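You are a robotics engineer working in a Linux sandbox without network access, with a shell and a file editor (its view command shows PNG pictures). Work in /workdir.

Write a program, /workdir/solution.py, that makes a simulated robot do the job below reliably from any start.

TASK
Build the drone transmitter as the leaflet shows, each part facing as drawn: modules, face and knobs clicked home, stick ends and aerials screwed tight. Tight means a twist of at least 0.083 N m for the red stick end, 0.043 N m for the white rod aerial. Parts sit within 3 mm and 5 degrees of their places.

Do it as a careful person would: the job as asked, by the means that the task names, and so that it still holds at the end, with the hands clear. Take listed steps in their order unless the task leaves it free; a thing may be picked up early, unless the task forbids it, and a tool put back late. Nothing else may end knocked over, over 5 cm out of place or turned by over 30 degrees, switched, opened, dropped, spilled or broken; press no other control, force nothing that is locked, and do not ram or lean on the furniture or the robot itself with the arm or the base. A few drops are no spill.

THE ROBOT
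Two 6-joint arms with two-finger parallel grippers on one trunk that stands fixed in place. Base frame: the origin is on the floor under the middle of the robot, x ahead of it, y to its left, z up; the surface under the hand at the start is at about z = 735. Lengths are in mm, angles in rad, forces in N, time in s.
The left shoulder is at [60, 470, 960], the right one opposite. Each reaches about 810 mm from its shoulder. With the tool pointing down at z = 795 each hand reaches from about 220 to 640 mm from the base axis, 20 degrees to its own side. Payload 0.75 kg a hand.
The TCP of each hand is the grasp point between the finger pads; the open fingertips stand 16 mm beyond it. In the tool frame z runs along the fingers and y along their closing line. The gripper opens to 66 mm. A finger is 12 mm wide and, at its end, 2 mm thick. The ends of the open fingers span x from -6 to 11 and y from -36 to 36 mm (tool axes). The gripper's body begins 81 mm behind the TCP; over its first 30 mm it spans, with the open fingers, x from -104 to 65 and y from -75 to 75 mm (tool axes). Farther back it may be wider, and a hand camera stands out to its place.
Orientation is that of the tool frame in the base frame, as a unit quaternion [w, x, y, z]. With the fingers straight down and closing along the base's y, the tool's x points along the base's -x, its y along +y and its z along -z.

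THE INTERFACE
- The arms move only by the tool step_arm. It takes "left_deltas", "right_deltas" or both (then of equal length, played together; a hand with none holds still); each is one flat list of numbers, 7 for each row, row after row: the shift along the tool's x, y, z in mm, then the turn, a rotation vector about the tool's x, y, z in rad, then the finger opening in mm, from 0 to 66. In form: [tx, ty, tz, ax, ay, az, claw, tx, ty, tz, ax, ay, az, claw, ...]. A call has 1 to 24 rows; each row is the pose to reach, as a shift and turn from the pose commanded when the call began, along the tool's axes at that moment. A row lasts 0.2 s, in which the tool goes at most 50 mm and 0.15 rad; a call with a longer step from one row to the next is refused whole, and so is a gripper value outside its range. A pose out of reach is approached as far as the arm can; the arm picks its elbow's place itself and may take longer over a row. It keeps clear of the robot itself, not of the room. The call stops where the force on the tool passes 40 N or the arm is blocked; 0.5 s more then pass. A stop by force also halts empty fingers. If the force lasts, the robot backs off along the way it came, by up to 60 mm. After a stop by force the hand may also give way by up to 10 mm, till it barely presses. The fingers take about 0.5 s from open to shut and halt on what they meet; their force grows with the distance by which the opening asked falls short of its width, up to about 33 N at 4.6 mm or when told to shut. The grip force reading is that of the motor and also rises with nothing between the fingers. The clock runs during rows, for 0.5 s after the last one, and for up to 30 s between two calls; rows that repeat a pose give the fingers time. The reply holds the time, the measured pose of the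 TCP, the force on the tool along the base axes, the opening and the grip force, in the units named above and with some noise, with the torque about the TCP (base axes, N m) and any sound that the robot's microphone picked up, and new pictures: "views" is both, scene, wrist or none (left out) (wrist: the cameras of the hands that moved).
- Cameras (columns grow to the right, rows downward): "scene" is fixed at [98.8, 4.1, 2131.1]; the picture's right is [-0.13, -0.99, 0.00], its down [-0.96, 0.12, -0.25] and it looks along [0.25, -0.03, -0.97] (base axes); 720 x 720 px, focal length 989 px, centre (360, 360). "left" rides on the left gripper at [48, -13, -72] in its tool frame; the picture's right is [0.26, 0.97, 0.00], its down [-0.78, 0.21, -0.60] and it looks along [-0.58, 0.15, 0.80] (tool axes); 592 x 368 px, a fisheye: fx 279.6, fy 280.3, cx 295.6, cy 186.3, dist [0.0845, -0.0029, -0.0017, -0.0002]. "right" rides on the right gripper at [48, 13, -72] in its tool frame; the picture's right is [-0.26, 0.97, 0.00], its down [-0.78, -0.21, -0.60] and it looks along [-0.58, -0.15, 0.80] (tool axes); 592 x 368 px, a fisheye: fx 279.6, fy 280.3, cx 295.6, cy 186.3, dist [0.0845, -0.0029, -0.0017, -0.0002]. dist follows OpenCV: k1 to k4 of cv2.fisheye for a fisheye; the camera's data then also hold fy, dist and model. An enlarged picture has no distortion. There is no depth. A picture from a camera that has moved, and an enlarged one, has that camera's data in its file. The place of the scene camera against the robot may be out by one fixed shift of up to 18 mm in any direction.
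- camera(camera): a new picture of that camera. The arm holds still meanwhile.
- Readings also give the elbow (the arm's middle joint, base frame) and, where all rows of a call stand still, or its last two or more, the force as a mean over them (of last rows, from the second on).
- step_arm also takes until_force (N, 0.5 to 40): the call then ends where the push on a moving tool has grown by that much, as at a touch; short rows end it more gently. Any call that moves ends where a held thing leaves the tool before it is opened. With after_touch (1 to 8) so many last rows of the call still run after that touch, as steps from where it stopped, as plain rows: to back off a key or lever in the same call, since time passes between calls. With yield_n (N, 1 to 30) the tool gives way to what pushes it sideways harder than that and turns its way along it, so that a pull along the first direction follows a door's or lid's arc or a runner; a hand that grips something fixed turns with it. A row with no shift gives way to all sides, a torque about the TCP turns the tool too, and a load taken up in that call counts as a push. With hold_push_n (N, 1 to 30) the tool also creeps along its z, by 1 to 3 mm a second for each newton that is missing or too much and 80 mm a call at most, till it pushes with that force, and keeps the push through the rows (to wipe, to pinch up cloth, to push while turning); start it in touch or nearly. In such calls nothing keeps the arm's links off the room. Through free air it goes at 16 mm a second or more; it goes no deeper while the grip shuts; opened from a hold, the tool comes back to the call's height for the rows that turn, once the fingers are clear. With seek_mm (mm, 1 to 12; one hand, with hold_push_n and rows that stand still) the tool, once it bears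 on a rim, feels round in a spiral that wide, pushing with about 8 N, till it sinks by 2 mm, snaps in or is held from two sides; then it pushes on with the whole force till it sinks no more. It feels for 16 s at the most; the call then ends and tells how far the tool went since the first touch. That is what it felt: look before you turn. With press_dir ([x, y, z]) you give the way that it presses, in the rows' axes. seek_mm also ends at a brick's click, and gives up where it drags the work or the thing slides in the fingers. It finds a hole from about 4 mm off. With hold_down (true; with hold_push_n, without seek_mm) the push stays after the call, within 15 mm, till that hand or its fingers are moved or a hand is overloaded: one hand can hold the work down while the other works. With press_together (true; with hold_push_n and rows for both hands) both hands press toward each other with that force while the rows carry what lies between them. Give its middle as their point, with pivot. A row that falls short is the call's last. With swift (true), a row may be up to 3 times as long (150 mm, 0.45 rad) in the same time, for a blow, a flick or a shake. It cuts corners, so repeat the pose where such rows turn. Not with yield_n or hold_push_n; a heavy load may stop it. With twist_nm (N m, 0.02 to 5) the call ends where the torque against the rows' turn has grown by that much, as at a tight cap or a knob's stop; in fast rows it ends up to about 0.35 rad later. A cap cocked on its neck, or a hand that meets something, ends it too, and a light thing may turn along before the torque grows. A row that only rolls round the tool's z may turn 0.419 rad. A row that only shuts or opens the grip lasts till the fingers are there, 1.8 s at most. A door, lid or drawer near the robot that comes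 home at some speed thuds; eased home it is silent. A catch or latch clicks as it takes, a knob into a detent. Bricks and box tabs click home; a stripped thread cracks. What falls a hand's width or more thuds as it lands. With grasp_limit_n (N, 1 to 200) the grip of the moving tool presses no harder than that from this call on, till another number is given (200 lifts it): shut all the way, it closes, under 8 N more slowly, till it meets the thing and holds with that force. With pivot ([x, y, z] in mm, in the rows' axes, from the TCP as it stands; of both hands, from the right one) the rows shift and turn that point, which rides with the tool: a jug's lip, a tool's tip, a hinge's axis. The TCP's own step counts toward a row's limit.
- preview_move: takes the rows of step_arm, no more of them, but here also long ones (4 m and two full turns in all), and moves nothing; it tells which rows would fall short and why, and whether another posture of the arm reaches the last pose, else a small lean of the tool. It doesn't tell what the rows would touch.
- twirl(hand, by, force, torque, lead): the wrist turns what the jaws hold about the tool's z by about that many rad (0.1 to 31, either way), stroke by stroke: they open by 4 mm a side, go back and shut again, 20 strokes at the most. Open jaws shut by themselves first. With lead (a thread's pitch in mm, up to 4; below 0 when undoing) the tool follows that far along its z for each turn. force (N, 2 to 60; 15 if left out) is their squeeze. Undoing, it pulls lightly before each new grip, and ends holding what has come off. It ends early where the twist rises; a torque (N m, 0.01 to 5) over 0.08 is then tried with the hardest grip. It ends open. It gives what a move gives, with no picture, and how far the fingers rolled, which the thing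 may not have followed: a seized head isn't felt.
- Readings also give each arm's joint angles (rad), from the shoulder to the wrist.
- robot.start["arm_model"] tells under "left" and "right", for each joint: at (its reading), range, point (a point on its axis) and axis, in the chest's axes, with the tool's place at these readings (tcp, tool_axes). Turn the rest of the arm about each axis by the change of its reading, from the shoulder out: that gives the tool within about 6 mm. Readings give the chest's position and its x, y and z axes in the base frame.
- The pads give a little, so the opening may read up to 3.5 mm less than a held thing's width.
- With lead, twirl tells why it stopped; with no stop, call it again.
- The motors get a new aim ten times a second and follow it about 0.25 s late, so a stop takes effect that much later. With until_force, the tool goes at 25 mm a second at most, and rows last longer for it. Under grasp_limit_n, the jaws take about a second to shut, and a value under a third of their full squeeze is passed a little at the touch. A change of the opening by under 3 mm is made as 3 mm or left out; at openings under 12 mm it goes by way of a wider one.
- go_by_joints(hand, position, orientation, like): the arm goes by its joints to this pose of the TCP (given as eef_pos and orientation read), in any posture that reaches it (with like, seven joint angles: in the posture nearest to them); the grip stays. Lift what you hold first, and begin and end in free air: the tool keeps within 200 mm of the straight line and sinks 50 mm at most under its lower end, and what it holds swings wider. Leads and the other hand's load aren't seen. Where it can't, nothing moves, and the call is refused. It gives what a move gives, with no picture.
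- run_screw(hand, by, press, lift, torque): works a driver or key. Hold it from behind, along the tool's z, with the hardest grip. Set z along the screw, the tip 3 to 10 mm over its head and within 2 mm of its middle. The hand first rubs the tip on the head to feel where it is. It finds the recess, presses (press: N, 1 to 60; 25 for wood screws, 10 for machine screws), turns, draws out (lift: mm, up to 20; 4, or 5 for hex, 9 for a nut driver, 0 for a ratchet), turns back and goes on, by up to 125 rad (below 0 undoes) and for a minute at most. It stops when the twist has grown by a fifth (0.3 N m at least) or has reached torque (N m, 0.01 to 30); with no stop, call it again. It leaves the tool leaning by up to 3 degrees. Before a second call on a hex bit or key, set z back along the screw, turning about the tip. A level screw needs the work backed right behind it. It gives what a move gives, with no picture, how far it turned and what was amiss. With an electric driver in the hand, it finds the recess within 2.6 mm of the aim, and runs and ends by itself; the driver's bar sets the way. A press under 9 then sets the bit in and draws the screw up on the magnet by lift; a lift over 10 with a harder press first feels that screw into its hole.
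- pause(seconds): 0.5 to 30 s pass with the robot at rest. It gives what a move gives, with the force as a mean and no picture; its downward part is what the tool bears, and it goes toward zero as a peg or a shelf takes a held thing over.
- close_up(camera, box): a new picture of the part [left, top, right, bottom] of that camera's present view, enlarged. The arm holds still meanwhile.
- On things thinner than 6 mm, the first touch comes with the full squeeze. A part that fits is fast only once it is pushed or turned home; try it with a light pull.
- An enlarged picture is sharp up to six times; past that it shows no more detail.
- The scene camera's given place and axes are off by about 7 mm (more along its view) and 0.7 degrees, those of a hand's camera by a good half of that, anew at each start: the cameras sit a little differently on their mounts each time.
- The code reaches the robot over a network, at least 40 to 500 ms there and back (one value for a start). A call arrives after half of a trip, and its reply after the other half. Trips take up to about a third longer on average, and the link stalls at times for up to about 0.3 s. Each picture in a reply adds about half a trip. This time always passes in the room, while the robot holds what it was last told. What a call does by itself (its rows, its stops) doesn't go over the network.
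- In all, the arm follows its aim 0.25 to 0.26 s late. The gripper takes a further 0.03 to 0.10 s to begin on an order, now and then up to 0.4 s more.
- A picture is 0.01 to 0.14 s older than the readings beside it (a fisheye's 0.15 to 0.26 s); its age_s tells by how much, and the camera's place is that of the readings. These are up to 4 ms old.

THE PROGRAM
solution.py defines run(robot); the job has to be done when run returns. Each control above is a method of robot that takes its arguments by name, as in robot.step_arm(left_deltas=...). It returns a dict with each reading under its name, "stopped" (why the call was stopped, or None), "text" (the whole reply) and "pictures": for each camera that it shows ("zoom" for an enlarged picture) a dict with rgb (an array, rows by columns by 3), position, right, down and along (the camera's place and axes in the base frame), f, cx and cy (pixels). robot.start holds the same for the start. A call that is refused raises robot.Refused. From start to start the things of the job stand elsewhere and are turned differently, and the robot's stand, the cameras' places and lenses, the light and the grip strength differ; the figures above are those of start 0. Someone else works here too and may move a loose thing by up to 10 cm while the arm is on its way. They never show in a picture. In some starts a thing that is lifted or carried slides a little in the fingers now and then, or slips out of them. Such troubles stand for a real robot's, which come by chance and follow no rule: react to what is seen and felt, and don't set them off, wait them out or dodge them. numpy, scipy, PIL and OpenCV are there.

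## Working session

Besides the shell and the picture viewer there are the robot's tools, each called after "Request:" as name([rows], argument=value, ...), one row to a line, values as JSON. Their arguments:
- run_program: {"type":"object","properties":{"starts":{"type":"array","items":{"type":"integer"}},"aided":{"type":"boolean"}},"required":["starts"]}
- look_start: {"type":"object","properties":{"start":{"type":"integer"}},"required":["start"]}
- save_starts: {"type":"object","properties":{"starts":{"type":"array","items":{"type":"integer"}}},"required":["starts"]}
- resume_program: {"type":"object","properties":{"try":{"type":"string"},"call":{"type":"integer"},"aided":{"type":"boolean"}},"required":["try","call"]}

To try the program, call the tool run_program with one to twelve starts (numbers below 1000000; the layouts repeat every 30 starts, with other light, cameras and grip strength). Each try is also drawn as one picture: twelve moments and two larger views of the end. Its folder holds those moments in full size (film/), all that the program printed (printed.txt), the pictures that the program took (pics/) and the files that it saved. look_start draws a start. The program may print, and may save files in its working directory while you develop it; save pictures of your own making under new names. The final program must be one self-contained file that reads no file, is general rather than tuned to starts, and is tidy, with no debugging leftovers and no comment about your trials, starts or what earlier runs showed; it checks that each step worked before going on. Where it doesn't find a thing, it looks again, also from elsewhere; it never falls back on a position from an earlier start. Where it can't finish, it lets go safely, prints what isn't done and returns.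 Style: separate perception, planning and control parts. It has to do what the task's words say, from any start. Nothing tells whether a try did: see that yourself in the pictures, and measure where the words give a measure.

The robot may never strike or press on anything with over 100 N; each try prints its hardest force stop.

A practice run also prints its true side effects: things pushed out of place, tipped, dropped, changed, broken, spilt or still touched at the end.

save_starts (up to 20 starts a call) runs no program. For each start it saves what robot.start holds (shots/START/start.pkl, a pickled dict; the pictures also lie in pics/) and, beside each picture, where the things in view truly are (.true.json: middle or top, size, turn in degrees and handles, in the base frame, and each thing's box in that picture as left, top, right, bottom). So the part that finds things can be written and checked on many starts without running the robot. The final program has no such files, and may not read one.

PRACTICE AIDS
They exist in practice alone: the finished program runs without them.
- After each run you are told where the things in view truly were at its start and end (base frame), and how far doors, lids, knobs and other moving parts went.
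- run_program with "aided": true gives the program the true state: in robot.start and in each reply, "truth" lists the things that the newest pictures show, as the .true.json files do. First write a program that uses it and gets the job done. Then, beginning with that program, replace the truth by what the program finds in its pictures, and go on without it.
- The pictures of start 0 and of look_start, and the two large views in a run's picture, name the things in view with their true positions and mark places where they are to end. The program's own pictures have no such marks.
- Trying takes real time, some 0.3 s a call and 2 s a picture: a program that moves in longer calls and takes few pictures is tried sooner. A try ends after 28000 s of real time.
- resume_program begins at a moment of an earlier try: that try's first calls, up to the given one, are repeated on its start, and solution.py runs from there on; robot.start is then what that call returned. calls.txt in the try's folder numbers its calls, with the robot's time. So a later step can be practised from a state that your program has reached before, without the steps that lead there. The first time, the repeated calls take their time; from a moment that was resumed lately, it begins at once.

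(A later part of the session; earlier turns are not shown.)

```bash
cd /workdir && cat src/15_kinematics.py src/20_mesh.py
```

```text
# =============================================================================
# Kinematics
# =============================================================================

MOVING_JOINTS = [0, 1, 3, 4, 5, 6]


def about(axis, angles):
    """Rotations about one axis (1 for y, 2 for z) by an array of angles."""
    angles = np.asarray(angles, float)
    R = np.zeros(angles.shape + (3, 3))
    i, j = (axis + 1) % 3, (axis + 2) % 3
    R[..., axis, axis] = 1
    R[..., i, i] = R[..., j, j] = np.cos(angles)
    R[..., j, i], R[..., i, j] = np.sin(angles), -np.sin(angles)
    return R


class Chain:
    """Waist, shoulder, elbow and a wrist of three joints, with the measures of the arm's model."""

    def __init__(self, model, chest):
        points = np.array(model["point"]) + chest
        self.shoulder = points[1]
        upper = points[3] - points[1]
        self.upper, self.fore = norm(upper), norm(points[5] - points[3])
        self.hand = norm(np.array(model["tcp"]) + chest - points[5])
        mirror = np.sign(model["axis"][0][2])
        self.crook = np.arctan2(upper @ heading(mirror * model["at"][0]), upper[2]) - model["at"][1]
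        self.low, self.high = np.array(model["range"])[MOVING_JOINTS].T

    def links(self, q):
        """The tool's pose, and a point on each joint's axis with its direction."""
        waist = about(2, q[0])
        forearm = waist @ about(1, q[1] + q[2])
        rolled = forearm @ about(2, q[3])
        tool = rolled @ about(1, q[4]) @ about(2, q[5])
        elbow = self.shoulder + self.upper * (waist @ about(1, q[1] + self.crook))[:, 2]
        wrist = elbow + self.fore * forearm[:, 2]
        points = np.array([self.shoulder, self.shoulder, elbow, wrist, wrist, wrist])
        axes = np.array([EZ, waist[:, 1], waist[:, 1], forearm[:, 2], rolled[:, 1], tool[:, 2]])
        return pose(wrist + self.hand * tool[:, 2], tool), points, axes

    def forward(self, q):
        return self.links(q)[0]

    def jacobian(self, q):
        T, points, axes = self.links(q)
        return np.r_[np.cross(axes, T[:3, 3] - points).T, axes.T]

    def load(self, q):
        """The lever of the hand's weight about each joint, in units of the upper arm."""
        T, points, axes = self.links(q)
        return (np.cross(T[:3, 3] - 120 * T[:3, 2] - points, -EZ) * axes).sum(1) / self.upper

    def joints(self, T):
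        """Elbow-up joint angles for poses (..., 4, 4); a pose out of reach gets the stretched arm."""
        reach = T[..., :3, 3] - self.hand * T[..., :3, 2] - self.shoulder
        waist = np.arctan2(reach[..., 1], reach[..., 0])
        span = norm(reach)
        bend = np.arccos(np.clip((span ** 2 - self.upper ** 2 - self.fore ** 2) / (2 * self.upper * self.fore), -1, 1))
        lift = np.arctan2(self.fore * np.sin(bend), self.upper + self.fore * np.cos(bend))
        shoulder = np.arccos(reach[..., 2] / span) - lift - self.crook
        elbow = bend + self.crook
        M = np.swapaxes(about(2, waist) @ about(1, shoulder + elbow), -1, -2) @ T[..., :3, :3]
        return np.stack([waist, shoulder, elbow, np.arctan2(M[..., 1, 2], M[..., 0, 2]),
                         np.arccos(np.clip(M[..., 2, 2], -1, 1)), np.arctan2(M[..., 2, 1], -M[..., 2, 0])], -1)


def carried(step_at, to):
    """The matrix that takes a nudge about one point to the same motion as a nudge about another."""
    M = np.eye(6)
    M[:3, 3:] = np.cross(np.eye(3), to - step_at).T
    return M


class Calibration:
    """Where the tool truly is for the joints as read: a Kalman filter fed by pictures of the mat.

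    Its state holds the stand's place on the mat, the joints' offsets, their sag under load, their play,
    a shift of the tool, and a part of the joints' error that fades as the arm moves on.
    """

    STAND, OFFSET, SAG, PLAY, TOOL, DRIFT = (slice(6 * k, 6 * k + 6) for k in range(6))
    SPREAD = np.r_[[20, 20, 4, 0.004, 0.004, 0.03], [0.015, 0.01, 0.02, 0.05, 0.03, 0.05],
                   [0, 0.012, 0.008, 0.004, 0.004, 0], [0.001] * 6, [0.7] * 3, [0.003] * 3, [0.003] * 6]

    def __init__(self, chain, q):
        self.chain, self.q = chain, q
        self.state, self.cov = np.zeros(36), np.diag(self.SPREAD ** 2)
        self.state[self.PLAY] = -0.001
        self.slack = np.zeros(6)  # which side of its play each joint lies on

    def track(self, q):
        travel = q - self.q
        keep = np.ones(36)
        keep[self.DRIFT] = np.exp(-np.abs(travel) / 0.15 - 0.002)
        self.state *= keep
        self.cov = self.cov * np.outer(keep, keep) + np.diag((1 - keep ** 2) * self.SPREAD ** 2)
        self.slack = np.clip(self.slack + travel / 0.002, -1, 1)
        self.q = q

    def stand(self):
        middle = pose(self.chain.shoulder * (1, 0, 1) + (350, 0, -200))
        return nudged(middle, self.state[self.STAND]) @ inverse(middle), middle[:3, 3]

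    def error(self, q):
        x = self.state
        return x[self.OFFSET] + x[self.SAG] * self.chain.load(q) + x[self.PLAY] * self.slack + x[self.DRIFT]

    def tool(self, q):
        return self.stand()[0] @ self.chain.forward(q + self.error(q)) @ nudged(np.eye(4), self.state[self.TOOL])

    def true_joints(self, T):
        """The true joint angles for true poses (..., 4, 4) of the tool."""
        return self.chain.joints(inverse(self.stand()[0]) @ T @ inverse(nudged(np.eye(4), self.state[self.TOOL])))

    def joints(self, T):
        """The joint readings at which the tool truly has the pose T."""
        true = self.true_joints(T)
        return true - self.error(true - self.state[self.OFFSET])

    def jacobian(self):
        return np.kron(np.eye(2), self.stand()[0][:3, :3]) @ self.chain.jacobian(self.q + self.error(self.q))

    def slopes(self, point):
        """How the tool is nudged about a point by each number of the state."""
        middle, T, J = self.stand()[1], self.tool(self.q), self.jacobian()
        at_tool = np.c_[carried(middle, T[:3, 3]), J, J * self.chain.load(self.q), J * self.slack,
                        np.kron(np.eye(2), T[:3, :3]), J]
        return carried(T[:3, 3], point) @ at_tool

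    def camera(self, mount):
        """The pose of a camera on the tool, and its covariance."""
        T = self.tool(self.q) @ mount
        A = self.slopes(T[:3, 3])
        return T, A @ self.cov @ A.T

    def learn(self, mount, measured, information):
        """Takes in a measured pose of the camera; information may be blind in some directions."""
        before = self.state.copy()
        for _ in range(3):
            T = self.tool(self.q) @ mount
            A = self.slopes(T[:3, 3])
            gain = self.cov @ A.T @ np.linalg.solve(np.eye(6) + information @ A @ self.cov @ A.T, information)
            self.state = before + gain @ (difference(measured, T) + A @ (self.state - before))
        cov = self.cov - gain @ A @ self.cov
        self.cov = (cov + cov.T) / 2

# =============================================================================
# Shapes
# =============================================================================

# Colour of each material's top face, under a light that makes the mat look as given.
COLOURS = {
    "mat": (105, 150, 205), "grey": (118, 120, 128), "cream": (235, 228, 205),
    "black": (40, 40, 44), "dark": (72, 73, 80), "red": (215, 70, 70),
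    "ruby": (190, 25, 35), "teal": (60, 160, 170), "white": (235, 235, 235),
    "green": (45, 115, 65), "label": (45, 125, 95), "blue": (50, 85, 205),
    "lcd": (130, 160, 110), "orange": (225, 115, 50), "yellow": (245, 210, 60),
    "brass": (190, 150, 55), "steel": (185, 190, 198), "bore": (45, 10, 12),
    "open": (80, 110, 150), "finger": (35, 37, 42),
}
MATERIAL = {name: index for index, name in enumerate(COLOURS)}
ALBEDO = np.array(list(COLOURS.values()), np.float32)


class Mesh:
    """Flat quads with a material each, and the edges between them."""

    def __init__(self, quads, material, edges, sides, crease):
        self.quads, self.material = quads, material
        self.edges, self.sides, self.crease = edges, sides, crease
        cross = np.cross(quads[:, 2] - quads[:, 0], quads[:, 3] - quads[:, 1])
        self.normals, self.areas = unit(cross), norm(cross) / 2
        corners = quads.reshape(-1, 3)
        self.low, self.high = corners.min(0), corners.max(0)

    def moved(self, T):
        return Mesh(apply(T, self.quads), self.material, apply(T, self.edges), self.sides, self.crease)

    def at(self, x=0.0, y=0.0, z=0.0):
        return self.moved(pose((x, y, z)))

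    def surface(self, spacing):
        """Points all over the quads, at most spacing apart."""
        points = []
        for a, b, c, d in self.quads:
            u = np.linspace(0, 1, 2 + int(max(norm(b - a), norm(c - d)) / spacing))[:, None, None]
            v = np.linspace(0, 1, 2 + int(max(norm(d - a), norm(c - b)) / spacing))[None, :, None]
            points.append(((a + u * (b - a)) * (1 - v) + (d + u * (c - d)) * v).reshape(-1, 3))
        points = np.concatenate(points)
        return points[np.unique(np.round(points / (0.6 * spacing)), axis=0, return_index=True)[1]]


def join(*meshes):
    first = np.cumsum([0] + [len(m.quads) for m in meshes])
    return Mesh(np.concatenate([m.quads for m in meshes]), np.concatenate([m.material for m in meshes]),
                np.concatenate([m.edges for m in meshes]),
                np.concatenate([m.sides + n for m, n in zip(meshes, first)]),
                np.concatenate([m.crease for m in meshes]))


def loft(rings, materials, bottom=None, top=None):
    """A skin through rings of points (anticlockwise, outside first), with optional caps."""
    rings = np.asarray(rings, float)
    count, n = rings.shape[:2]
    i, j = np.arange(n), np.roll(np.arange(n), -1)
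    quads = [np.stack([a[i], a[j], b[j], b[i]], 1) for a, b in zip(rings, rings[1:])]
    names = [name for name in materials for _ in i]
    bands = [band * n + i for band in range(count - 1)]
    ends = []
    for name, ring, band in ((bottom, rings[0][::-1], 0), (top, rings[-1], -1)):
        if name is None:
            ends.append(bands[band] if bands else np.zeros(n, int))
            continue
        ends.append(np.full(n, len(names)))
        k = np.arange(n // 2 - 1)
        quads.append(np.stack([ring[k], ring[k + 1], ring[n - 2 - k], ring[n - 1 - k]], 1))
        names += [name] * len(k)
    faces = [ends[0]] + bands + [ends[1]]
    edges = [np.stack([ring[i], ring[j]], 1) for ring in rings]
    sides = [np.stack(pair, 1) for pair in zip(faces, faces[1:])]
    edges += [np.stack([a[j], b[j]], 1) for a, b in zip(rings, rings[1:])]
    sides += [np.stack([band[i], band[j]], 1) for band in bands]
    mesh = Mesh(np.concatenate(quads), np.array([MATERIAL[name] for name in names]),
                np.concatenate(edges), np.concatenate(sides), None)
    a, b = mesh.sides.T
    mesh.crease = ((a == b) | (mesh.material[a] != mesh.material[b])
                   | ((mesh.normals[a] * mesh.normals[b]).sum(1) < np.cos(35 * DEG)))
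    return mesh


def outline(half_x, half_y, radius, z, steps):
    """A rectangle with corners rounded in so many steps; sharp with none."""
    points = []
    for quarter, (sx, sy) in enumerate(((1, 1), (-1, 1), (-1, -1), (1, -1))):
        if steps == 0:
            points.append((sx * half_x, sy * half_y, z))
            continue
        for angle in (quarter + np.linspace(0, 1, steps + 1)) * np.pi / 2:
            points.append((sx * (half_x - radius) + radius * np.cos(angle),
                           sy * (half_y - radius) + radius * np.sin(angle), z))
    return points


def bands_of(profile, material):
    """Each step of a profile may name the material that is used from the band before it on."""
    names = []
    for step in profile[1:]:
        material = step[2] if len(step) > 2 else material
        names.append(material)
    return names


def prism(half_x, half_y, profile, material, radius=0.0, steps=0, bottom=None, top=None):
    """A (rounded) rectangle swept along a profile of (outward offset, z)."""
    rings = [outline(half_x + o, half_y + o, max(radius + o, 0.2), z, steps) for o, z, *_ in profile]
    return loft(rings, bands_of(profile, material), bottom, top)


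def lathe(profile, material, bottom=None, top=None, facets=24):
    """A round body from a profile of (radius, z)."""
    angles = np.arange(facets) * 2 * np.pi / facets
    rings = [np.c_[r * np.cos(angles), r * np.sin(angles), np.full(facets, z)] for r, z, *_ in profile]
    return loft(rings, bands_of(profile, material), bottom, top)


def box(half_x, half_y, z0, z1, material, radius=0.0, steps=0):
    return prism(half_x, half_y, [(0, z0), (0, z1)], material, radius, steps, material, material)


def patch(half_x, half_y, z, material):
    return prism(half_x, half_y, [(0, z + 0.03)], material, top=material)


def disc(radius, z, material, facets=24):
    return lathe([(radius, z + 0.03)], material, top=material, facets=facets)


def pair(mesh, x, y):
    return join(mesh.at(-x, y), mesh.at(x, y))
```

```bash
cd /workdir && cat src/25_parts.py src/27_kinds.py
```

```text
def pocket(half_x, half_y, floor, rim, wall, chamfer, material):
    profile = [(wall, floor), (wall, rim), (chamfer, rim), (0, rim - chamfer), (0, floor)]
    return prism(half_x, half_y, profile, material)


def base_mesh():
    floor = 6.0
    pin = lathe([(1.6, floor), (1.6, 16.4), (0.8, 20)], "grey", top="grey", facets=10)
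    return join(
        prism(85, 70, [(0, 0), (0, 19.8), (-3, 19.8), (-3, floor)], "grey", 22, 5, "grey", "grey"),
        pair(pocket(22.35, 20.35, floor, 13.9, 3.2, 1.5, "grey"), 52, 8),
        pair(pocket(9.35, 7.35, floor, 13.9, 3.2, 1.5, "grey"), 56, 51),
        pocket(29.35, 15.35, floor, 13.9, 3.2, 1.5, "grey").at(0, -47),
        patch(5.5, 14.1, floor, "red").at(23, -47),
        pair(lathe([(11.5, floor), (11.5, 13.6), (9.5, 13.6), (8.3, 11), (8.3, floor)], "grey"), 56, -43),
        pair(pin, 18.5, 47), pair(pin, 18.5, -19),
        pair(box(11, 10, 0, 18.8, "grey", 3.2, 3), 40, 81),
        pair(lathe([(2.8, 18.8), (2.8, 25.9), (1.3, 27.8)], "brass", top="brass", facets=16), 40, 81),
        pair(box(6.1, 1.6, floor, 25.6, "grey"), 32, 65.3),
        pair(box(6.5, 1.6, floor, 25.6, "grey"), 39.6, -65.3),
        pair(box(1.7, 6, floor, 25.6, "grey"), 80.5, -24))


def face_mesh():
    top = 19.0
    bezel = [(21.4, top), (21.4, top + 0.05), (18.9, top + 0.05), (18.9, top + 0.03)]
    return join(
        box(85, 70, 0, top, "cream", 22, 5),
        pair(lathe(bezel, "dark", top="open", facets=32), 52, 8),
        pair(disc(4.4, top, "open", 16), 56, 51),
        patch(16.7, 10.6, top, "open").at(0, -4),
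        box(7.8, 11.8, top, 32.7, "dark", 2.8, 2).at(0, 25),
        pair(lathe([(2.95, top), (2.95, 24.9), (1.3, 26.9)], "steel", top="steel", facets=16), 27, 52),
        *[patch(0.7, 6, top, "dark").at(4 * k, -53) for k in range(-4, 5)])


def battery_mesh():
    return join(box(29, 14.95, 0, 23.5, "teal", 3, 3), box(5.3, 15, 0, 23.6, "red", 3, 3).at(23.75),
                patch(20.1, 10.2, 23.6, "white").at(-4.9))


def board_mesh():
    under, top = 8.4, 9.9
    foot = join(lathe([(3.6, 0), (3.6, under)], "brass", bottom="brass", facets=12),
                lathe([(3.6, top + 0.03), (1.7, top + 0.03)], "brass", top="bore", facets=12))
    return join(
        box(22.85, 38, under, top, "green", 1.9, 2), pair(foot, 18.5, 33), pair(foot, 18.5, -33),
        pocket(12.2, 7.2, top, 15.9, 2.8, 1.2, "blue").at(0, -18),
        pocket(9.15, 6.15, top, 15.9, 2.8, 1.2, "white").at(0, 19))


def display_mesh():
    under, top = 6.2, 18.6
    return join(box(12, 6.5, 0, under, "black"), box(18.9, 12.85, under, top, "blue"),
                patch(16.6, 7.6, top, "lcd").at(0, 3.4), patch(16.6, 2.9, top, "white").at(0, -8.5))


def radio_mesh():
    under, top = 6.3, 16.8
    return join(box(9, 5.7, 0, under, "black"), box(14.85, 9.85, under, top, "steel"),
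                lathe([(2.6, top), (2.6, 17.7)], "brass", top="brass", facets=16))


def motor_mesh():
    return join(lathe([(8, 0), (8, 18.9), (7, 20.1)], "steel", "steel", "steel"),
                lathe([(5.5, 20.6), (5.5, 26)], "brass", "brass", "brass"))


def toggle_mesh():
    lever = [(3.2, 28.4), (3.2, 35.8), (1.25, 36.9), (2.15, 49.9), (1.2, 52.3)]
    return join(prism(8.8, 6.9, [(0, 0), (0, 24.6), (0, 28.4, "steel")], "orange", bottom="orange", top="steel"),
                lathe(lever, "steel", top="steel", facets=16))


def stick_mesh():
    top = 28.6
    screw = disc(1.55, top, "steel", 10)
    gimbal = [(18, top), (18, 31.9), (16.5, 33.5), (13.3, 33.5), (10.3, 36.1, "black"), (4, 38)]
    return join(
        box(21.75, 19.75, 0, top, "black", 1.2, 2),
        patch(11, 6.1, 0, "label").moved(pose((0, -19.75, 16.6), rot(EX * np.pi / 2))),
        pair(screw, 18, 16), pair(screw, 18, -16),
        lathe(gimbal, "steel", top="black", facets=32),
        lathe([(3.8, 38), (3.8, 43.5)], "steel", top="steel", facets=12),
        lathe([(1.95, 43.5), (1.95, 51.2), (0.4, 53.7)], "steel", top="steel", facets=12))


def knob_mesh():
    return join(lathe([(8.7, 0), (8.7, 15.2)], "black", "black", "dark"), disc(6.25, 15.2, "yellow"),
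                disc(3.5, 0, "bore", 12).moved(pose(rotation=rot(EX * np.pi))))


def cap_mesh():
    profile = [(3.3, 0), (6.15, 0), (6.15, 11.8), (5.85, 12.1), (6.15, 12.4), (6.15, 18)]
    return lathe(profile, "ruby", "bore", "ruby")


def aerial_mesh():
    profile = [(6.95, 0), (6.95, 13.2), (6.95, 60, "white"), (5.6, 91), (3, 95.3)]
    return lathe(profile, "brass", "brass", "white")


def holder_mesh():
    return box(45, 20, 0, 10, "steel", 4, 3)


def finger_mesh(side):
    """One finger in the tool's frame, with the gripper shut."""
    sections = [(-84, -17, 23, 8, 27.5), (-64, -19, 25, 8, 27.5), (-54, -26.1, 26.2, 7, 28.2),
                (-44, -23, 23, 6, 25.2), (-35, -19.5, 18.4, 5, 24.4), (FINGERTIP, -1.7, 8.2, 0.05, 1.8)]
    rings = []
    for z, x0, x1, inner, outer in sections:
        y0, y1 = sorted((side * inner, side * outer))
        rings.append([(x1, y1, z), (x0, y1, z), (x0, y0, z), (x1, y0, z)])
    return loft(rings, ["finger"] * 5, "finger", "finger")


FINGERTIP = 16.0
FULL_GAP = 66.0
FINGERS = {side: finger_mesh(side) for side in (-1, 1)}


def fingers_mesh(gap):
    return join(*[mesh.at(y=side * gap / 2) for side, mesh in FINGERS.items()])


@dataclass(eq=False)
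class Kind:
    """A kind of part: its shape, the ways to hold it, and its places in the base's frame."""
    name: str
    mesh: Mesh
    period: float  # the turn about z after which it looks the same; 0 if it is round
    grips: list  # (spot between the fingertips, closing direction or None for any level one, width, cost)
    seats: list = field(default_factory=list)
    count: int = 1

    @cached_property
    def middle(self):
        return (self.mesh.low + self.mesh.high) / 2

    @cached_property
    def radius(self):
        return norm(self.mesh.quads.reshape(-1, 3)[:, :2]).max()

    @cached_property
    def hull(self):
        corners = self.mesh.quads.reshape(-1, 3)
        return corners[ConvexHull(corners).vertices]

    @cached_property
    def skin(self):
        return self.mesh.surface(max(6.0, self.radius / 8))

    def turns(self, step=15 * DEG):
        """The turns about z that leave it looking the same."""
        return np.arange(0, 2 * np.pi - 1e-6, self.period or step)


def box_grips(z, size_x, size_y):
    return [((0, 0, z), EY, size_y, 0.0), ((0, 0, z), EX, size_x, 0.3 if size_x < 50 else 1.5)]


def both_sides(x, y, z):
    return [pose((-x, y, z)), pose((x, y, z))]


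BASE = Kind("base", base_mesh(), 2 * np.pi, [
    ((0, 8, 8.5), EX, 59.3, 0.0), ((0, 68.5, 10), EY, 3, 2.0), ((0, -68.5, 15), EY, 3, 3.0),
    ((83.5, -43, 10), EX, 3, 3.0), ((-83.5, -43, 10), EX, 3, 3.0)])
BATTERY = Kind("battery", battery_mesh(), 2 * np.pi, box_grips(15, 58, 30), [pose((0, -47, 6))])
BOARD = Kind("board", board_mesh(), 2 * np.pi, [
    ((0, 0, 5), EX, 45.7, 0.0), ((0, 26, 5), EX, 45.7, 0.3),
    ((0, -18, 11.5), EY, 20, 1.5), ((0, 19, 11.5), EY, 18, 1.5)], [pose((0, 14, 6))])
RADIO = Kind("radio", radio_mesh(), np.pi, box_grips(8, 29.7, 19.7), [pose((0, 33, 15.9))])
DISPLAY = Kind("display", display_mesh(), 2 * np.pi, box_grips(9, 37.8, 25.7), [pose((0, -4, 15.9))])
MOTOR = Kind("motor", motor_mesh(), 0, [((0, 0, 12), None, 16, 0.0)], both_sides(56, -43, 6), 2)
TOGGLE = Kind("toggle switch", toggle_mesh(), np.pi, box_grips(17, 17.6, 13.8), both_sides(56, 51, 6), 2)
STICK = Kind("stick unit", stick_mesh(), 2 * np.pi, box_grips(18, 43.5, 39.5), both_sides(52, 8, 6), 2)
FACE = Kind("face", face_mesh(), 2 * np.pi, [((0, 25, 22.5), EY, 23.6, 0.0), ((0, 25, 22.5), EX, 15.6, 1.0)],
            [pose((0, 0, 20))])
KNOB = Kind("knob", knob_mesh(), 0, [((0, 0, 5), None, 17.4, 0.0)], both_sides(27, 52, 39), 2)
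CAP = Kind("stick end", cap_mesh(), 0, [((0, 0, 7), None, 12.3, 0.0)], both_sides(52, 8, 50), 2)
AERIAL = Kind("aerial", aerial_mesh(), 0, [((0, 0, 38), None, 13.9, 0.0)], both_sides(40, 81, 19), 2)
HOLDER = Kind("aerial holder", holder_mesh(), np.pi, [])
LEAFLET_ORDER = [BATTERY, BOARD, RADIO, DISPLAY, MOTOR, TOGGLE, STICK, FACE, KNOB, CAP, AERIAL]
KINDS = [BASE, HOLDER] + LEAFLET_ORDER


@dataclass(eq=False)
class Thing:
    kind: Kind
    T: np.ndarray
    seat: np.ndarray = None  # its pose in the base's frame, once it is fitted

    @property
    def mesh(self):
        return self.kind.mesh.moved(self.T)

    @property
    def middle(self):
        return apply(self.T, self.kind.middle)
```

```bash
cd /workdir && cat src/30_view.py src/35_grid.py src/40_fit.py
```

```text
# =============================================================================
# Perception: pictures, and the camera's true place from the grid of the mat
# =============================================================================

TABLE_Z = 735.0
GRID_PITCH = 50.0


class View:
    """An undistorted picture. T is the camera's pose, first as read, then as located."""

    def __init__(self, picture):
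        self.rgb = picture["rgb"]
        self.f = float(picture["f"])
        self.centre = np.array([picture["cx"], picture["cy"]], float) - 0.5
        u, _, vt = np.linalg.svd(np.array([picture["right"], picture["down"], picture["along"]], float).T)
        self.read = pose(picture["position"], u @ vt)
        self.T = self.read
        self.size = np.array(self.rgb.shape[1::-1])
        self.hand = None  # mesh of the fingers, in the camera's frame
        self.tone = np.log(cv2.GaussianBlur(self.rgb.astype(np.float32), (0, 0), 0.8) + 25)

    @cached_property
    def colour(self):
        """Each pixel's brightness, redness and greenness against blue, on a log scale."""
        smooth = np.log(cv2.GaussianBlur(self.rgb.astype(np.float32), (0, 0), 1.3) + 8)
        return cv2.transform(smooth, np.array([[1 / 3, 1 / 3, 1 / 3], [1, 0, -1], [0, 1, -1]]))

    @cached_property
    def mat_colour(self):
        bright, red, green = self.colour[::4, ::4].reshape(-1, 3).T
        likely = (red < -0.3) & (red > -1.1) & (green < -0.08) & (green > -0.5) & (bright > np.log(55))
        if likely.sum() < 200:
            return np.array([4.9, -0.65, -0.3])
        return np.array([np.median(channel[likely]) for channel in (bright, red, green)])

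    @cached_property
    def mat(self):
        bright, red, green = cv2.split(self.colour - self.mat_colour.astype(np.float32))
        return (np.abs(red) < 0.22) & (np.abs(green - 0.45 * red) < 0.08) & (bright > -0.8)

    def local(self, points):
        return (np.asarray(points, float) - self.T[:3, 3]) @ self.T[:3, :3]

    def pixels(self, local):
        return self.f * local[..., :2] / np.maximum(local[..., 2:], 1.0) + self.centre

    def project(self, points):
        return self.pixels(self.local(points))

    def rays(self, pixels):
        return np.c_[(pixels - self.centre) / self.f, np.ones(len(pixels))]

    def on_plane(self, pixels, z=TABLE_Z):
        rays = self.rays(pixels) @ self.T[:3, :3].T
        return self.T[:3, 3] + rays * ((z - self.T[2, 3]) / np.minimum(rays[:, 2], -1e-3))[:, None]

    def inside(self, pixels, margin=0):
        return ((pixels >= margin) & (pixels <= self.size - 1 - margin)).all(-1)


def sample(image, pixels):
    """Bilinear values of an image at pixels of shape (n, m, 2)."""
    return cv2.remap(image, pixels.astype(np.float32), None, cv2.INTER_LINEAR, borderMode=cv2.BORDER_REPLICATE)


def cast(quads, rays):
    """Depth and index of the first quad (camera frame) that each ray meets; inf and -1 for none."""
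    depth, index = np.full(len(rays), np.inf), np.full(len(rays), -1)
    normals = np.cross(quads[:, 2] - quads[:, 0], quads[:, 3] - quads[:, 1])
    offsets = (normals * quads[:, 0]).sum(1)
    if len(rays) == 0:
        return depth, index
    flat = quads[..., :2] / np.maximum(quads[..., 2:], 1e-3)
    low, high = flat.min(1), flat.max(1)
    facing = (offsets < 0) & (quads[..., 2].max(1) > 0)
    order = np.argsort(rays[:, 1])
    for part in np.array_split(order, 1 + len(rays) // 400):
        r = rays[part].astype(np.float32)
        near = np.flatnonzero(facing & (low <= r[:, :2].max(0)).all(1) & (high >= r[:, :2].min(0)).all(1))
        if len(near) == 0:
            continue
        corners = quads[near].transpose(1, 0, 2)
        walls = np.cross(corners, np.roll(corners, -1, 0)).astype(np.float32)
        hit = r @ walls[0].T <= 0
        for wall in walls[1:]:
            hit &= r @ wall.T <= 0
        i, j = np.nonzero(hit)
        i, j = part[i], near[j]
        along = offsets[j] / np.minimum((normals[j] * rays[i]).sum(1), -1e-9)
        far_first = np.argsort(-along)
        depth[i[far_first]], index[i[far_first]] = along[far_first], j[far_first]
    return depth, index



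def ridge_points(image, valid):
    """Points on thin bright lines that run about down an image: column, row and slope."""
    smooth = cv2.GaussianBlur(image, (0, 0), 1.3, sigmaY=5)
    ridge, twist = -cv2.Sobel(smooth, -1, 2, 0)[::3], cv2.Sobel(smooth, -1, 1, 1)[::3]
    valid = cv2.erode(valid, np.ones((19, 9), np.uint8))[::3] > 0
    if valid.sum() < 500:
        return np.zeros((3, 0))
    strong = valid & (ridge > 4.2 * np.median(np.abs(ridge[valid])))
    row, column = np.nonzero(strong[:, 1:-1] & (ridge[:, 1:-1] > ridge[:, :-2]) & (ridge[:, 1:-1] >= ridge[:, 2:]))
    before, middle, after = (ridge[row, column + k] for k in range(3))
    turn, power = (cv2.blur(ridge * x * valid, (5, 7))[row, column + 1] for x in (twist, ridge))
    return np.array([column + 1 + 0.5 * (before - after) / (before - 2 * middle + after), 3 * row, turn / power])


def grid_lines(view):
    """Bits of the mat's lines: their rays, the normals of their planes of sight, and the axis that they cross."""
    height = view.T[2, 3] - TABLE_Z
    corners = view.on_plane(np.array([(0, 0), (0, 1), (1, 0), (1, 1)]) * view.size)[:, :2]
    low = np.maximum(corners.min(0), view.T[:2, 3] - 1.4 * height)
    high = np.minimum(corners.max(0), view.T[:2, 3] + 1.4 * height)
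    step = 1.1 * height / view.f
    to_world = np.array([[step, 0, low[0]], [0, step, low[1]], [0, 0, TABLE_Z]])
    to_camera = view.T[:3, :3].T @ (to_world - np.outer(view.T[:3, 3], EZ))
    to_picture = np.array([[view.f, 0, view.centre[0]], [0, view.f, view.centre[1]], EZ]) @ to_camera
    size = tuple(np.clip((high - low) / step, 32, 1100).astype(int).tolist())
    top, valid = (cv2.warpPerspective(image, to_picture, size, flags=cv2.INTER_LINEAR | cv2.WARP_INVERSE_MAP)
                  for image in (np.log(view.rgb[..., :2].sum(2, dtype=np.float32) + 10), view.mat.astype(np.uint8)))
    rays, normals, axes = [], [], []
    for axis, images in enumerate(((top, valid), (top.T.copy(), valid.T.copy()))):
        across, along, slope = ridge_points(*images)
        one, order = np.ones(len(across)), [axis, 1 - axis, 2]
        ray = np.c_[across, along, one][:, order] @ to_camera.T
        rays.append(unit(ray))
        normals.append(unit(np.cross(ray, np.c_[slope, one, 0 * one][:, order] @ to_camera.T)))
        axes.append(np.full(len(across), axis))
    return np.concatenate(rays), np.concatenate(normals), np.concatenate(axes)


def rough_grid_pose(T, rays, normals, axes):
    """The camera's turn from the lines' directions, then its place from their spacing."""
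    R, lines = T[:3, :3], np.eye(3)[1 - axes]
    for limit in (0.25, 0.2, 0.15, 0.1, 0.07, 0.05, 0.05):
        planes = normals @ R.T
        miss, J = (planes * lines).sum(1), np.cross(planes, lines)
        weighted = J.T * tukey(miss, limit)
        R = rot(-np.linalg.solve(weighted @ J + 0.5 * np.eye(3), weighted @ miss + 0.5 * rotvec(R @ T[:3, :3].T))) @ R
    down = rays @ R.T
    spread = -down[np.arange(len(axes)), axes] / down[:, 2]
    heights = T[2, 3] - TABLE_Z + np.arange(-20.0, 21)
    waves = np.exp(2j * np.pi * (T[axes, 3] + np.outer(heights, spread)) / GRID_PITCH) * down[:, 2] ** 2
    phases = np.array([waves[:, axes == axis].sum(1) for axis in (0, 1)])
    best = np.abs(phases).sum(0).argmax()
    return pose((*T[:2, 3] - np.angle(phases[:, best]) * GRID_PITCH / (2 * np.pi), TABLE_Z + heights[best]), R)


def locate_on_grid(view, cov):
    """The camera's pose by the grid and the information on it, or None. cov belongs to view.T."""
    rough = np.trace(cov[3:, 3:]) > (0.8 * DEG) ** 2
    rays, normals, axes = grid_lines(view)
    if len(axes) < 60:
        return None
    T = rough_grid_pose(view.T, rays, normals, axes) if rough else view.T
    prior, index = np.linalg.inv(cov), np.arange(len(axes))
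    for limit in (12, 8, 5, 3, 2, 1.5, 1.2, 1.2):
        down, height = rays @ T[:3, :3].T, T[2, 3] - TABLE_Z
        by_shift = np.eye(3)[axes]
        by_shift[:, 2] = -down[index, axes] / down[:, 2]
        by_ray = by_shift * (-height / down[:, 2:])
        scale = view.f / rays[:, 2] / norm((by_ray @ T[:3, :3])[:, :2])
        miss = wrap(T[axes, 3] + height * by_shift[:, 2], GRID_PITCH) * scale
        J = np.c_[by_shift, np.cross(down, by_ray)] * scale[:, None]
        weights = tukey(miss, limit) / limit ** 2
        information, pull = (J.T * weights) @ J, -(J.T * weights) @ miss
        T = nudged(T, np.linalg.solve(information + prior, pull + prior @ difference(view.T, T)))
    found = np.bincount(axes[weights > 0], minlength=2)
    if found.sum() < max(60, 0.3 * len(axes)) or (rough and found.min() < 100):
        return None
    return T, information

# =============================================================================
# Perception: fitting a shape to the edges in a picture
# =============================================================================

def shaded(material, normals):
    """The tone that faces of these materials and directions are expected to have."""
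    return np.log(ALBEDO[material] * (0.55 + 0.45 * np.clip(normals[:, 2:], -0.3, 1)) + 25)


class Outline:
    """Points on the edges of a mesh that a view shows, and the steps in colour found across them."""

    def __init__(self, view, mesh, T, others=(), count=500):
        self.view = view
        to_camera = inverse(view.T) @ T
        eye = inverse(to_camera)[:3, 3]
        front = ((eye - mesh.quads[:, 0]) * mesh.normals).sum(1) > 0
        a, b = front[mesh.sides.T]
        chosen = np.flatnonzero((mesh.crease & (a | b)) | (a != b))
        ends = apply(to_camera, mesh.edges[chosen])
        seen = view.pixels(ends)
        keep = (ends[..., 2].min(1) > 15) & (seen.max(1) > 0).all(1) & (seen.min(1) < view.size).all(1)
        chosen, lengths = chosen[keep], np.minimum(norm(seen[keep, 1] - seen[keep, 0]), 600)
        total = np.r_[0, np.cumsum(lengths)]
        spacing = max(total[-1] / (2 * count), 3.0)
        marks = np.arange(spacing / 2, total[-1], spacing)
        k = np.searchsorted(total, marks) - 1
        self.edge, self.fraction = chosen[k], (marks - total[k]) / lengths[k]
        self.points, self.tangents = self.on_mesh(mesh)
        pixels, normals, local = self.project(T)

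        quads = np.concatenate([apply(to_camera, mesh.quads)]
                               + [view.local(other.quads) for other in others])
        tones = np.concatenate([shaded(mesh.material, mesh.normals @ T[:3, :3].T)]
                               + [shaded(other.material, other.normals) for other in others]
                               + [shaded([MATERIAL["mat"]], EZ[None])])
        both = np.concatenate([pixels - normals, pixels + normals])
        depth, face = (x.reshape(2, -1) for x in cast(quads, view.rays(both)))
        own = (face >= 0) & (face < len(mesh.quads))
        slack = 0.6 + 4 * local[:, 2] / view.f
        keep = (view.inside(pixels, 4) & (depth.min(0) > local[:, 2] - slack)
                & (own & (depth < local[:, 2] + 3 * slack)).any(0) & (face[0] != face[1]))
        if view.hand is not None:
            wide = np.concatenate([pixels - 5 * normals, pixels + 5 * normals])
            keep &= np.isinf(cast(view.hand.quads, view.rays(wide))[0]).reshape(2, -1).all(0)
        self.contrast = tones[face[1]] - tones[face[0]]
        self.only(keep)

    def on_mesh(self, mesh):
        start, end = mesh.edges[self.edge, 0], mesh.edges[self.edge, 1]
        return start + (end - start) * self.fraction[:, None], unit(end - start)

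    def project(self, T):
        to_camera = inverse(self.view.T) @ T
        local = apply(to_camera, self.points)
        pixels = self.view.pixels(local)
        along = unit(self.view.pixels(local + 0.05 * self.tangents @ to_camera[:3, :3].T) - pixels)
        return pixels, np.c_[-along[:, 1], along[:, 0]], local

    def only(self, keep):
        self.contrast, self.edge, self.fraction = self.contrast[keep], self.edge[keep], self.fraction[keep]
        self.points, self.tangents = self.points[keep], self.tangents[keep]

    def slopes(self, T):
        """How many pixels each point moves across its edge by a nudge of T."""
        _, normals, local = self.project(T)
        pull = np.c_[normals, -(normals * local[:, :2]).sum(1) / local[:, 2]] * (self.view.f / local[:, 2:])
        pull = pull @ self.view.T[:3, :3].T
        return np.c_[pull, np.cross(self.points @ T[:3, :3].T, pull)]

    def search(self, T, reach):
        """Finds the steps in colour within reach pixels across each point, and how well they suit it."""
        self.origin, self.normals, _ = self.project(T)
        self.stride = max(1.0, reach / 40)
        steps = np.arange(-np.ceil(reach / self.stride) - 2, np.ceil(reach / self.stride) + 2.1) * self.stride
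        line = self.origin[:, None] + steps[None, :, None] * self.normals[:, None]
        along = np.c_[self.normals[:, 1], -self.normals[:, 0]][:, None]
        profile = sum(sample(self.view.tone, line + side * along) for side in (-2, 0, 2)) / 3
        change = profile[:, 2:] - profile[:, :-2]
        size = norm(change)
        expected = norm(self.contrast)[:, None]
        agree = (change * self.contrast[:, None]).sum(2) / np.maximum(size * expected, 1e-6)
        trust = np.clip(expected / 0.4, 0, 0.85)
        faint = np.maximum(0.08, 0.12 * expected)
        suit = size ** 2 / (size ** 2 + faint ** 2) * (1 - trust + trust * np.clip(agree + 0.3, 0, 1))
        before, middle, after = size[:, :-2], size[:, 1:-1], size[:, 2:]
        peak = (middle > before) & (middle >= after)
        vertex = 0.5 * (before - after) / np.minimum(before - 2 * middle + after, -1e-9)
        self.offsets = steps[2:-2] + self.stride * np.where(peak, vertex, 0)
        self.suit = suit[:, 1:-1] * peak

    def scores(self, moves, spread):
        """How well the edges suit after each of many moves (pixels across, one row for each)."""
        width = self.suit.shape[1]
        table = np.zeros_like(self.suit)
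        padded = np.pad(self.suit, ((0, 0), (width, width)))
        span = min(int(2.5 * spread / self.stride) + 1, width)
        for k in range(-span, span + 1):
            table = np.maximum(table, padded[:, width + k:2 * width + k] * np.exp(-0.5 * (k * self.stride / spread) ** 2))
        index = np.clip(moves / self.stride + width / 2, 0, width - 1).astype(np.intp)
        return table.ravel()[index + width * np.arange(len(table))].mean(1)

    def match(self, T, spread):
        """Each point's distance to the steps near it (pixels), its weight, and the best step's merit."""
        moved = ((self.view.project(apply(T, self.points)) - self.origin) * self.normals).sum(1)
        gap = self.offsets - moved[:, None]
        weights = self.suit * np.exp(-0.5 * (gap / spread) ** 2)
        total, best = weights.sum(1), weights.max(1)
        return (weights * gap).sum(1) / np.maximum(total, 1e-9), best * total / (total + 0.05), best


@dataclass
class Estimate:
    """A pose, the covariance of a nudge of it, and the share of its edges that a picture bore out."""
    T: np.ndarray
    cov: np.ndarray
    support: float = 0.0


def within(T, shift, turn, axes=None):
    """An estimate with these standard deviations along and about the given axes."""
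    frame = np.kron(np.eye(2), np.eye(3) if axes is None else axes[:3, :3])
    spread = np.r_[np.broadcast_to(shift, 3), np.broadcast_to(turn, 3)]
    return Estimate(T, frame @ np.diag(spread ** 2 + 1e-10) @ frame.T)


TRIALS = np.r_[np.zeros((1, 6)), np.random.default_rng(1).normal(size=(1199, 6))]


def fit(view, mesh, prior, others=(), least_contrast=0.0):
    """The pose of a mesh that suits both the prior estimate and the edges in a view."""
    def edges(T, count):
        found = Outline(view, mesh, T, others, count)
        found.only(norm(found.contrast) >= least_contrast)
        return found

    T, root, stiffness = prior.T, np.linalg.cholesky(prior.cov), np.linalg.inv(prior.cov)
    per_mm = view.f / norm(view.local(apply(T, (mesh.low + mesh.high) / 2)))
    sharp = max(1.0, 0.2 * per_mm)
    spread = np.inf
    for scale in 0.4 ** np.arange(4):
        outline = edges(T, 160)
        if len(outline.points) < 12:
            return Estimate(prior.T, prior.cov)
        steps = scale * TRIALS @ root.T
        moves = steps @ outline.slopes(T).T
        spread = max(0.22 * np.sqrt((moves ** 2).mean()), sharp)
        outline.search(T, 13 * spread)
        away = steps + difference(T, prior.T)
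        T = nudged(T, steps[np.argmax(outline.scores(moves, spread) - 0.004 * (away @ stiffness * away).sum(1))])
        if spread <= 1.5 * sharp:
            break
    outline = edges(T, 500)
    if len(outline.points) < 12:
        return Estimate(prior.T, prior.cov)
    outline.search(T, 4 * spread + 3)
    trust = min(1.0, 60 / len(outline.points)) / (0.7 * sharp) ** 2
    for spread in np.r_[np.geomspace(1.3 * spread, sharp, 5), sharp]:
        miss, weights, merit = outline.match(T, spread)
        J = outline.slopes(T)
        weighted = J.T * weights * trust
        cov = np.linalg.inv(weighted @ J + stiffness)
        T = nudged(T, cov @ (1.2 * weighted @ miss + stiffness @ difference(prior.T, T)))
    return Estimate(T, (cov + cov.T) / 2, merit.mean())
```

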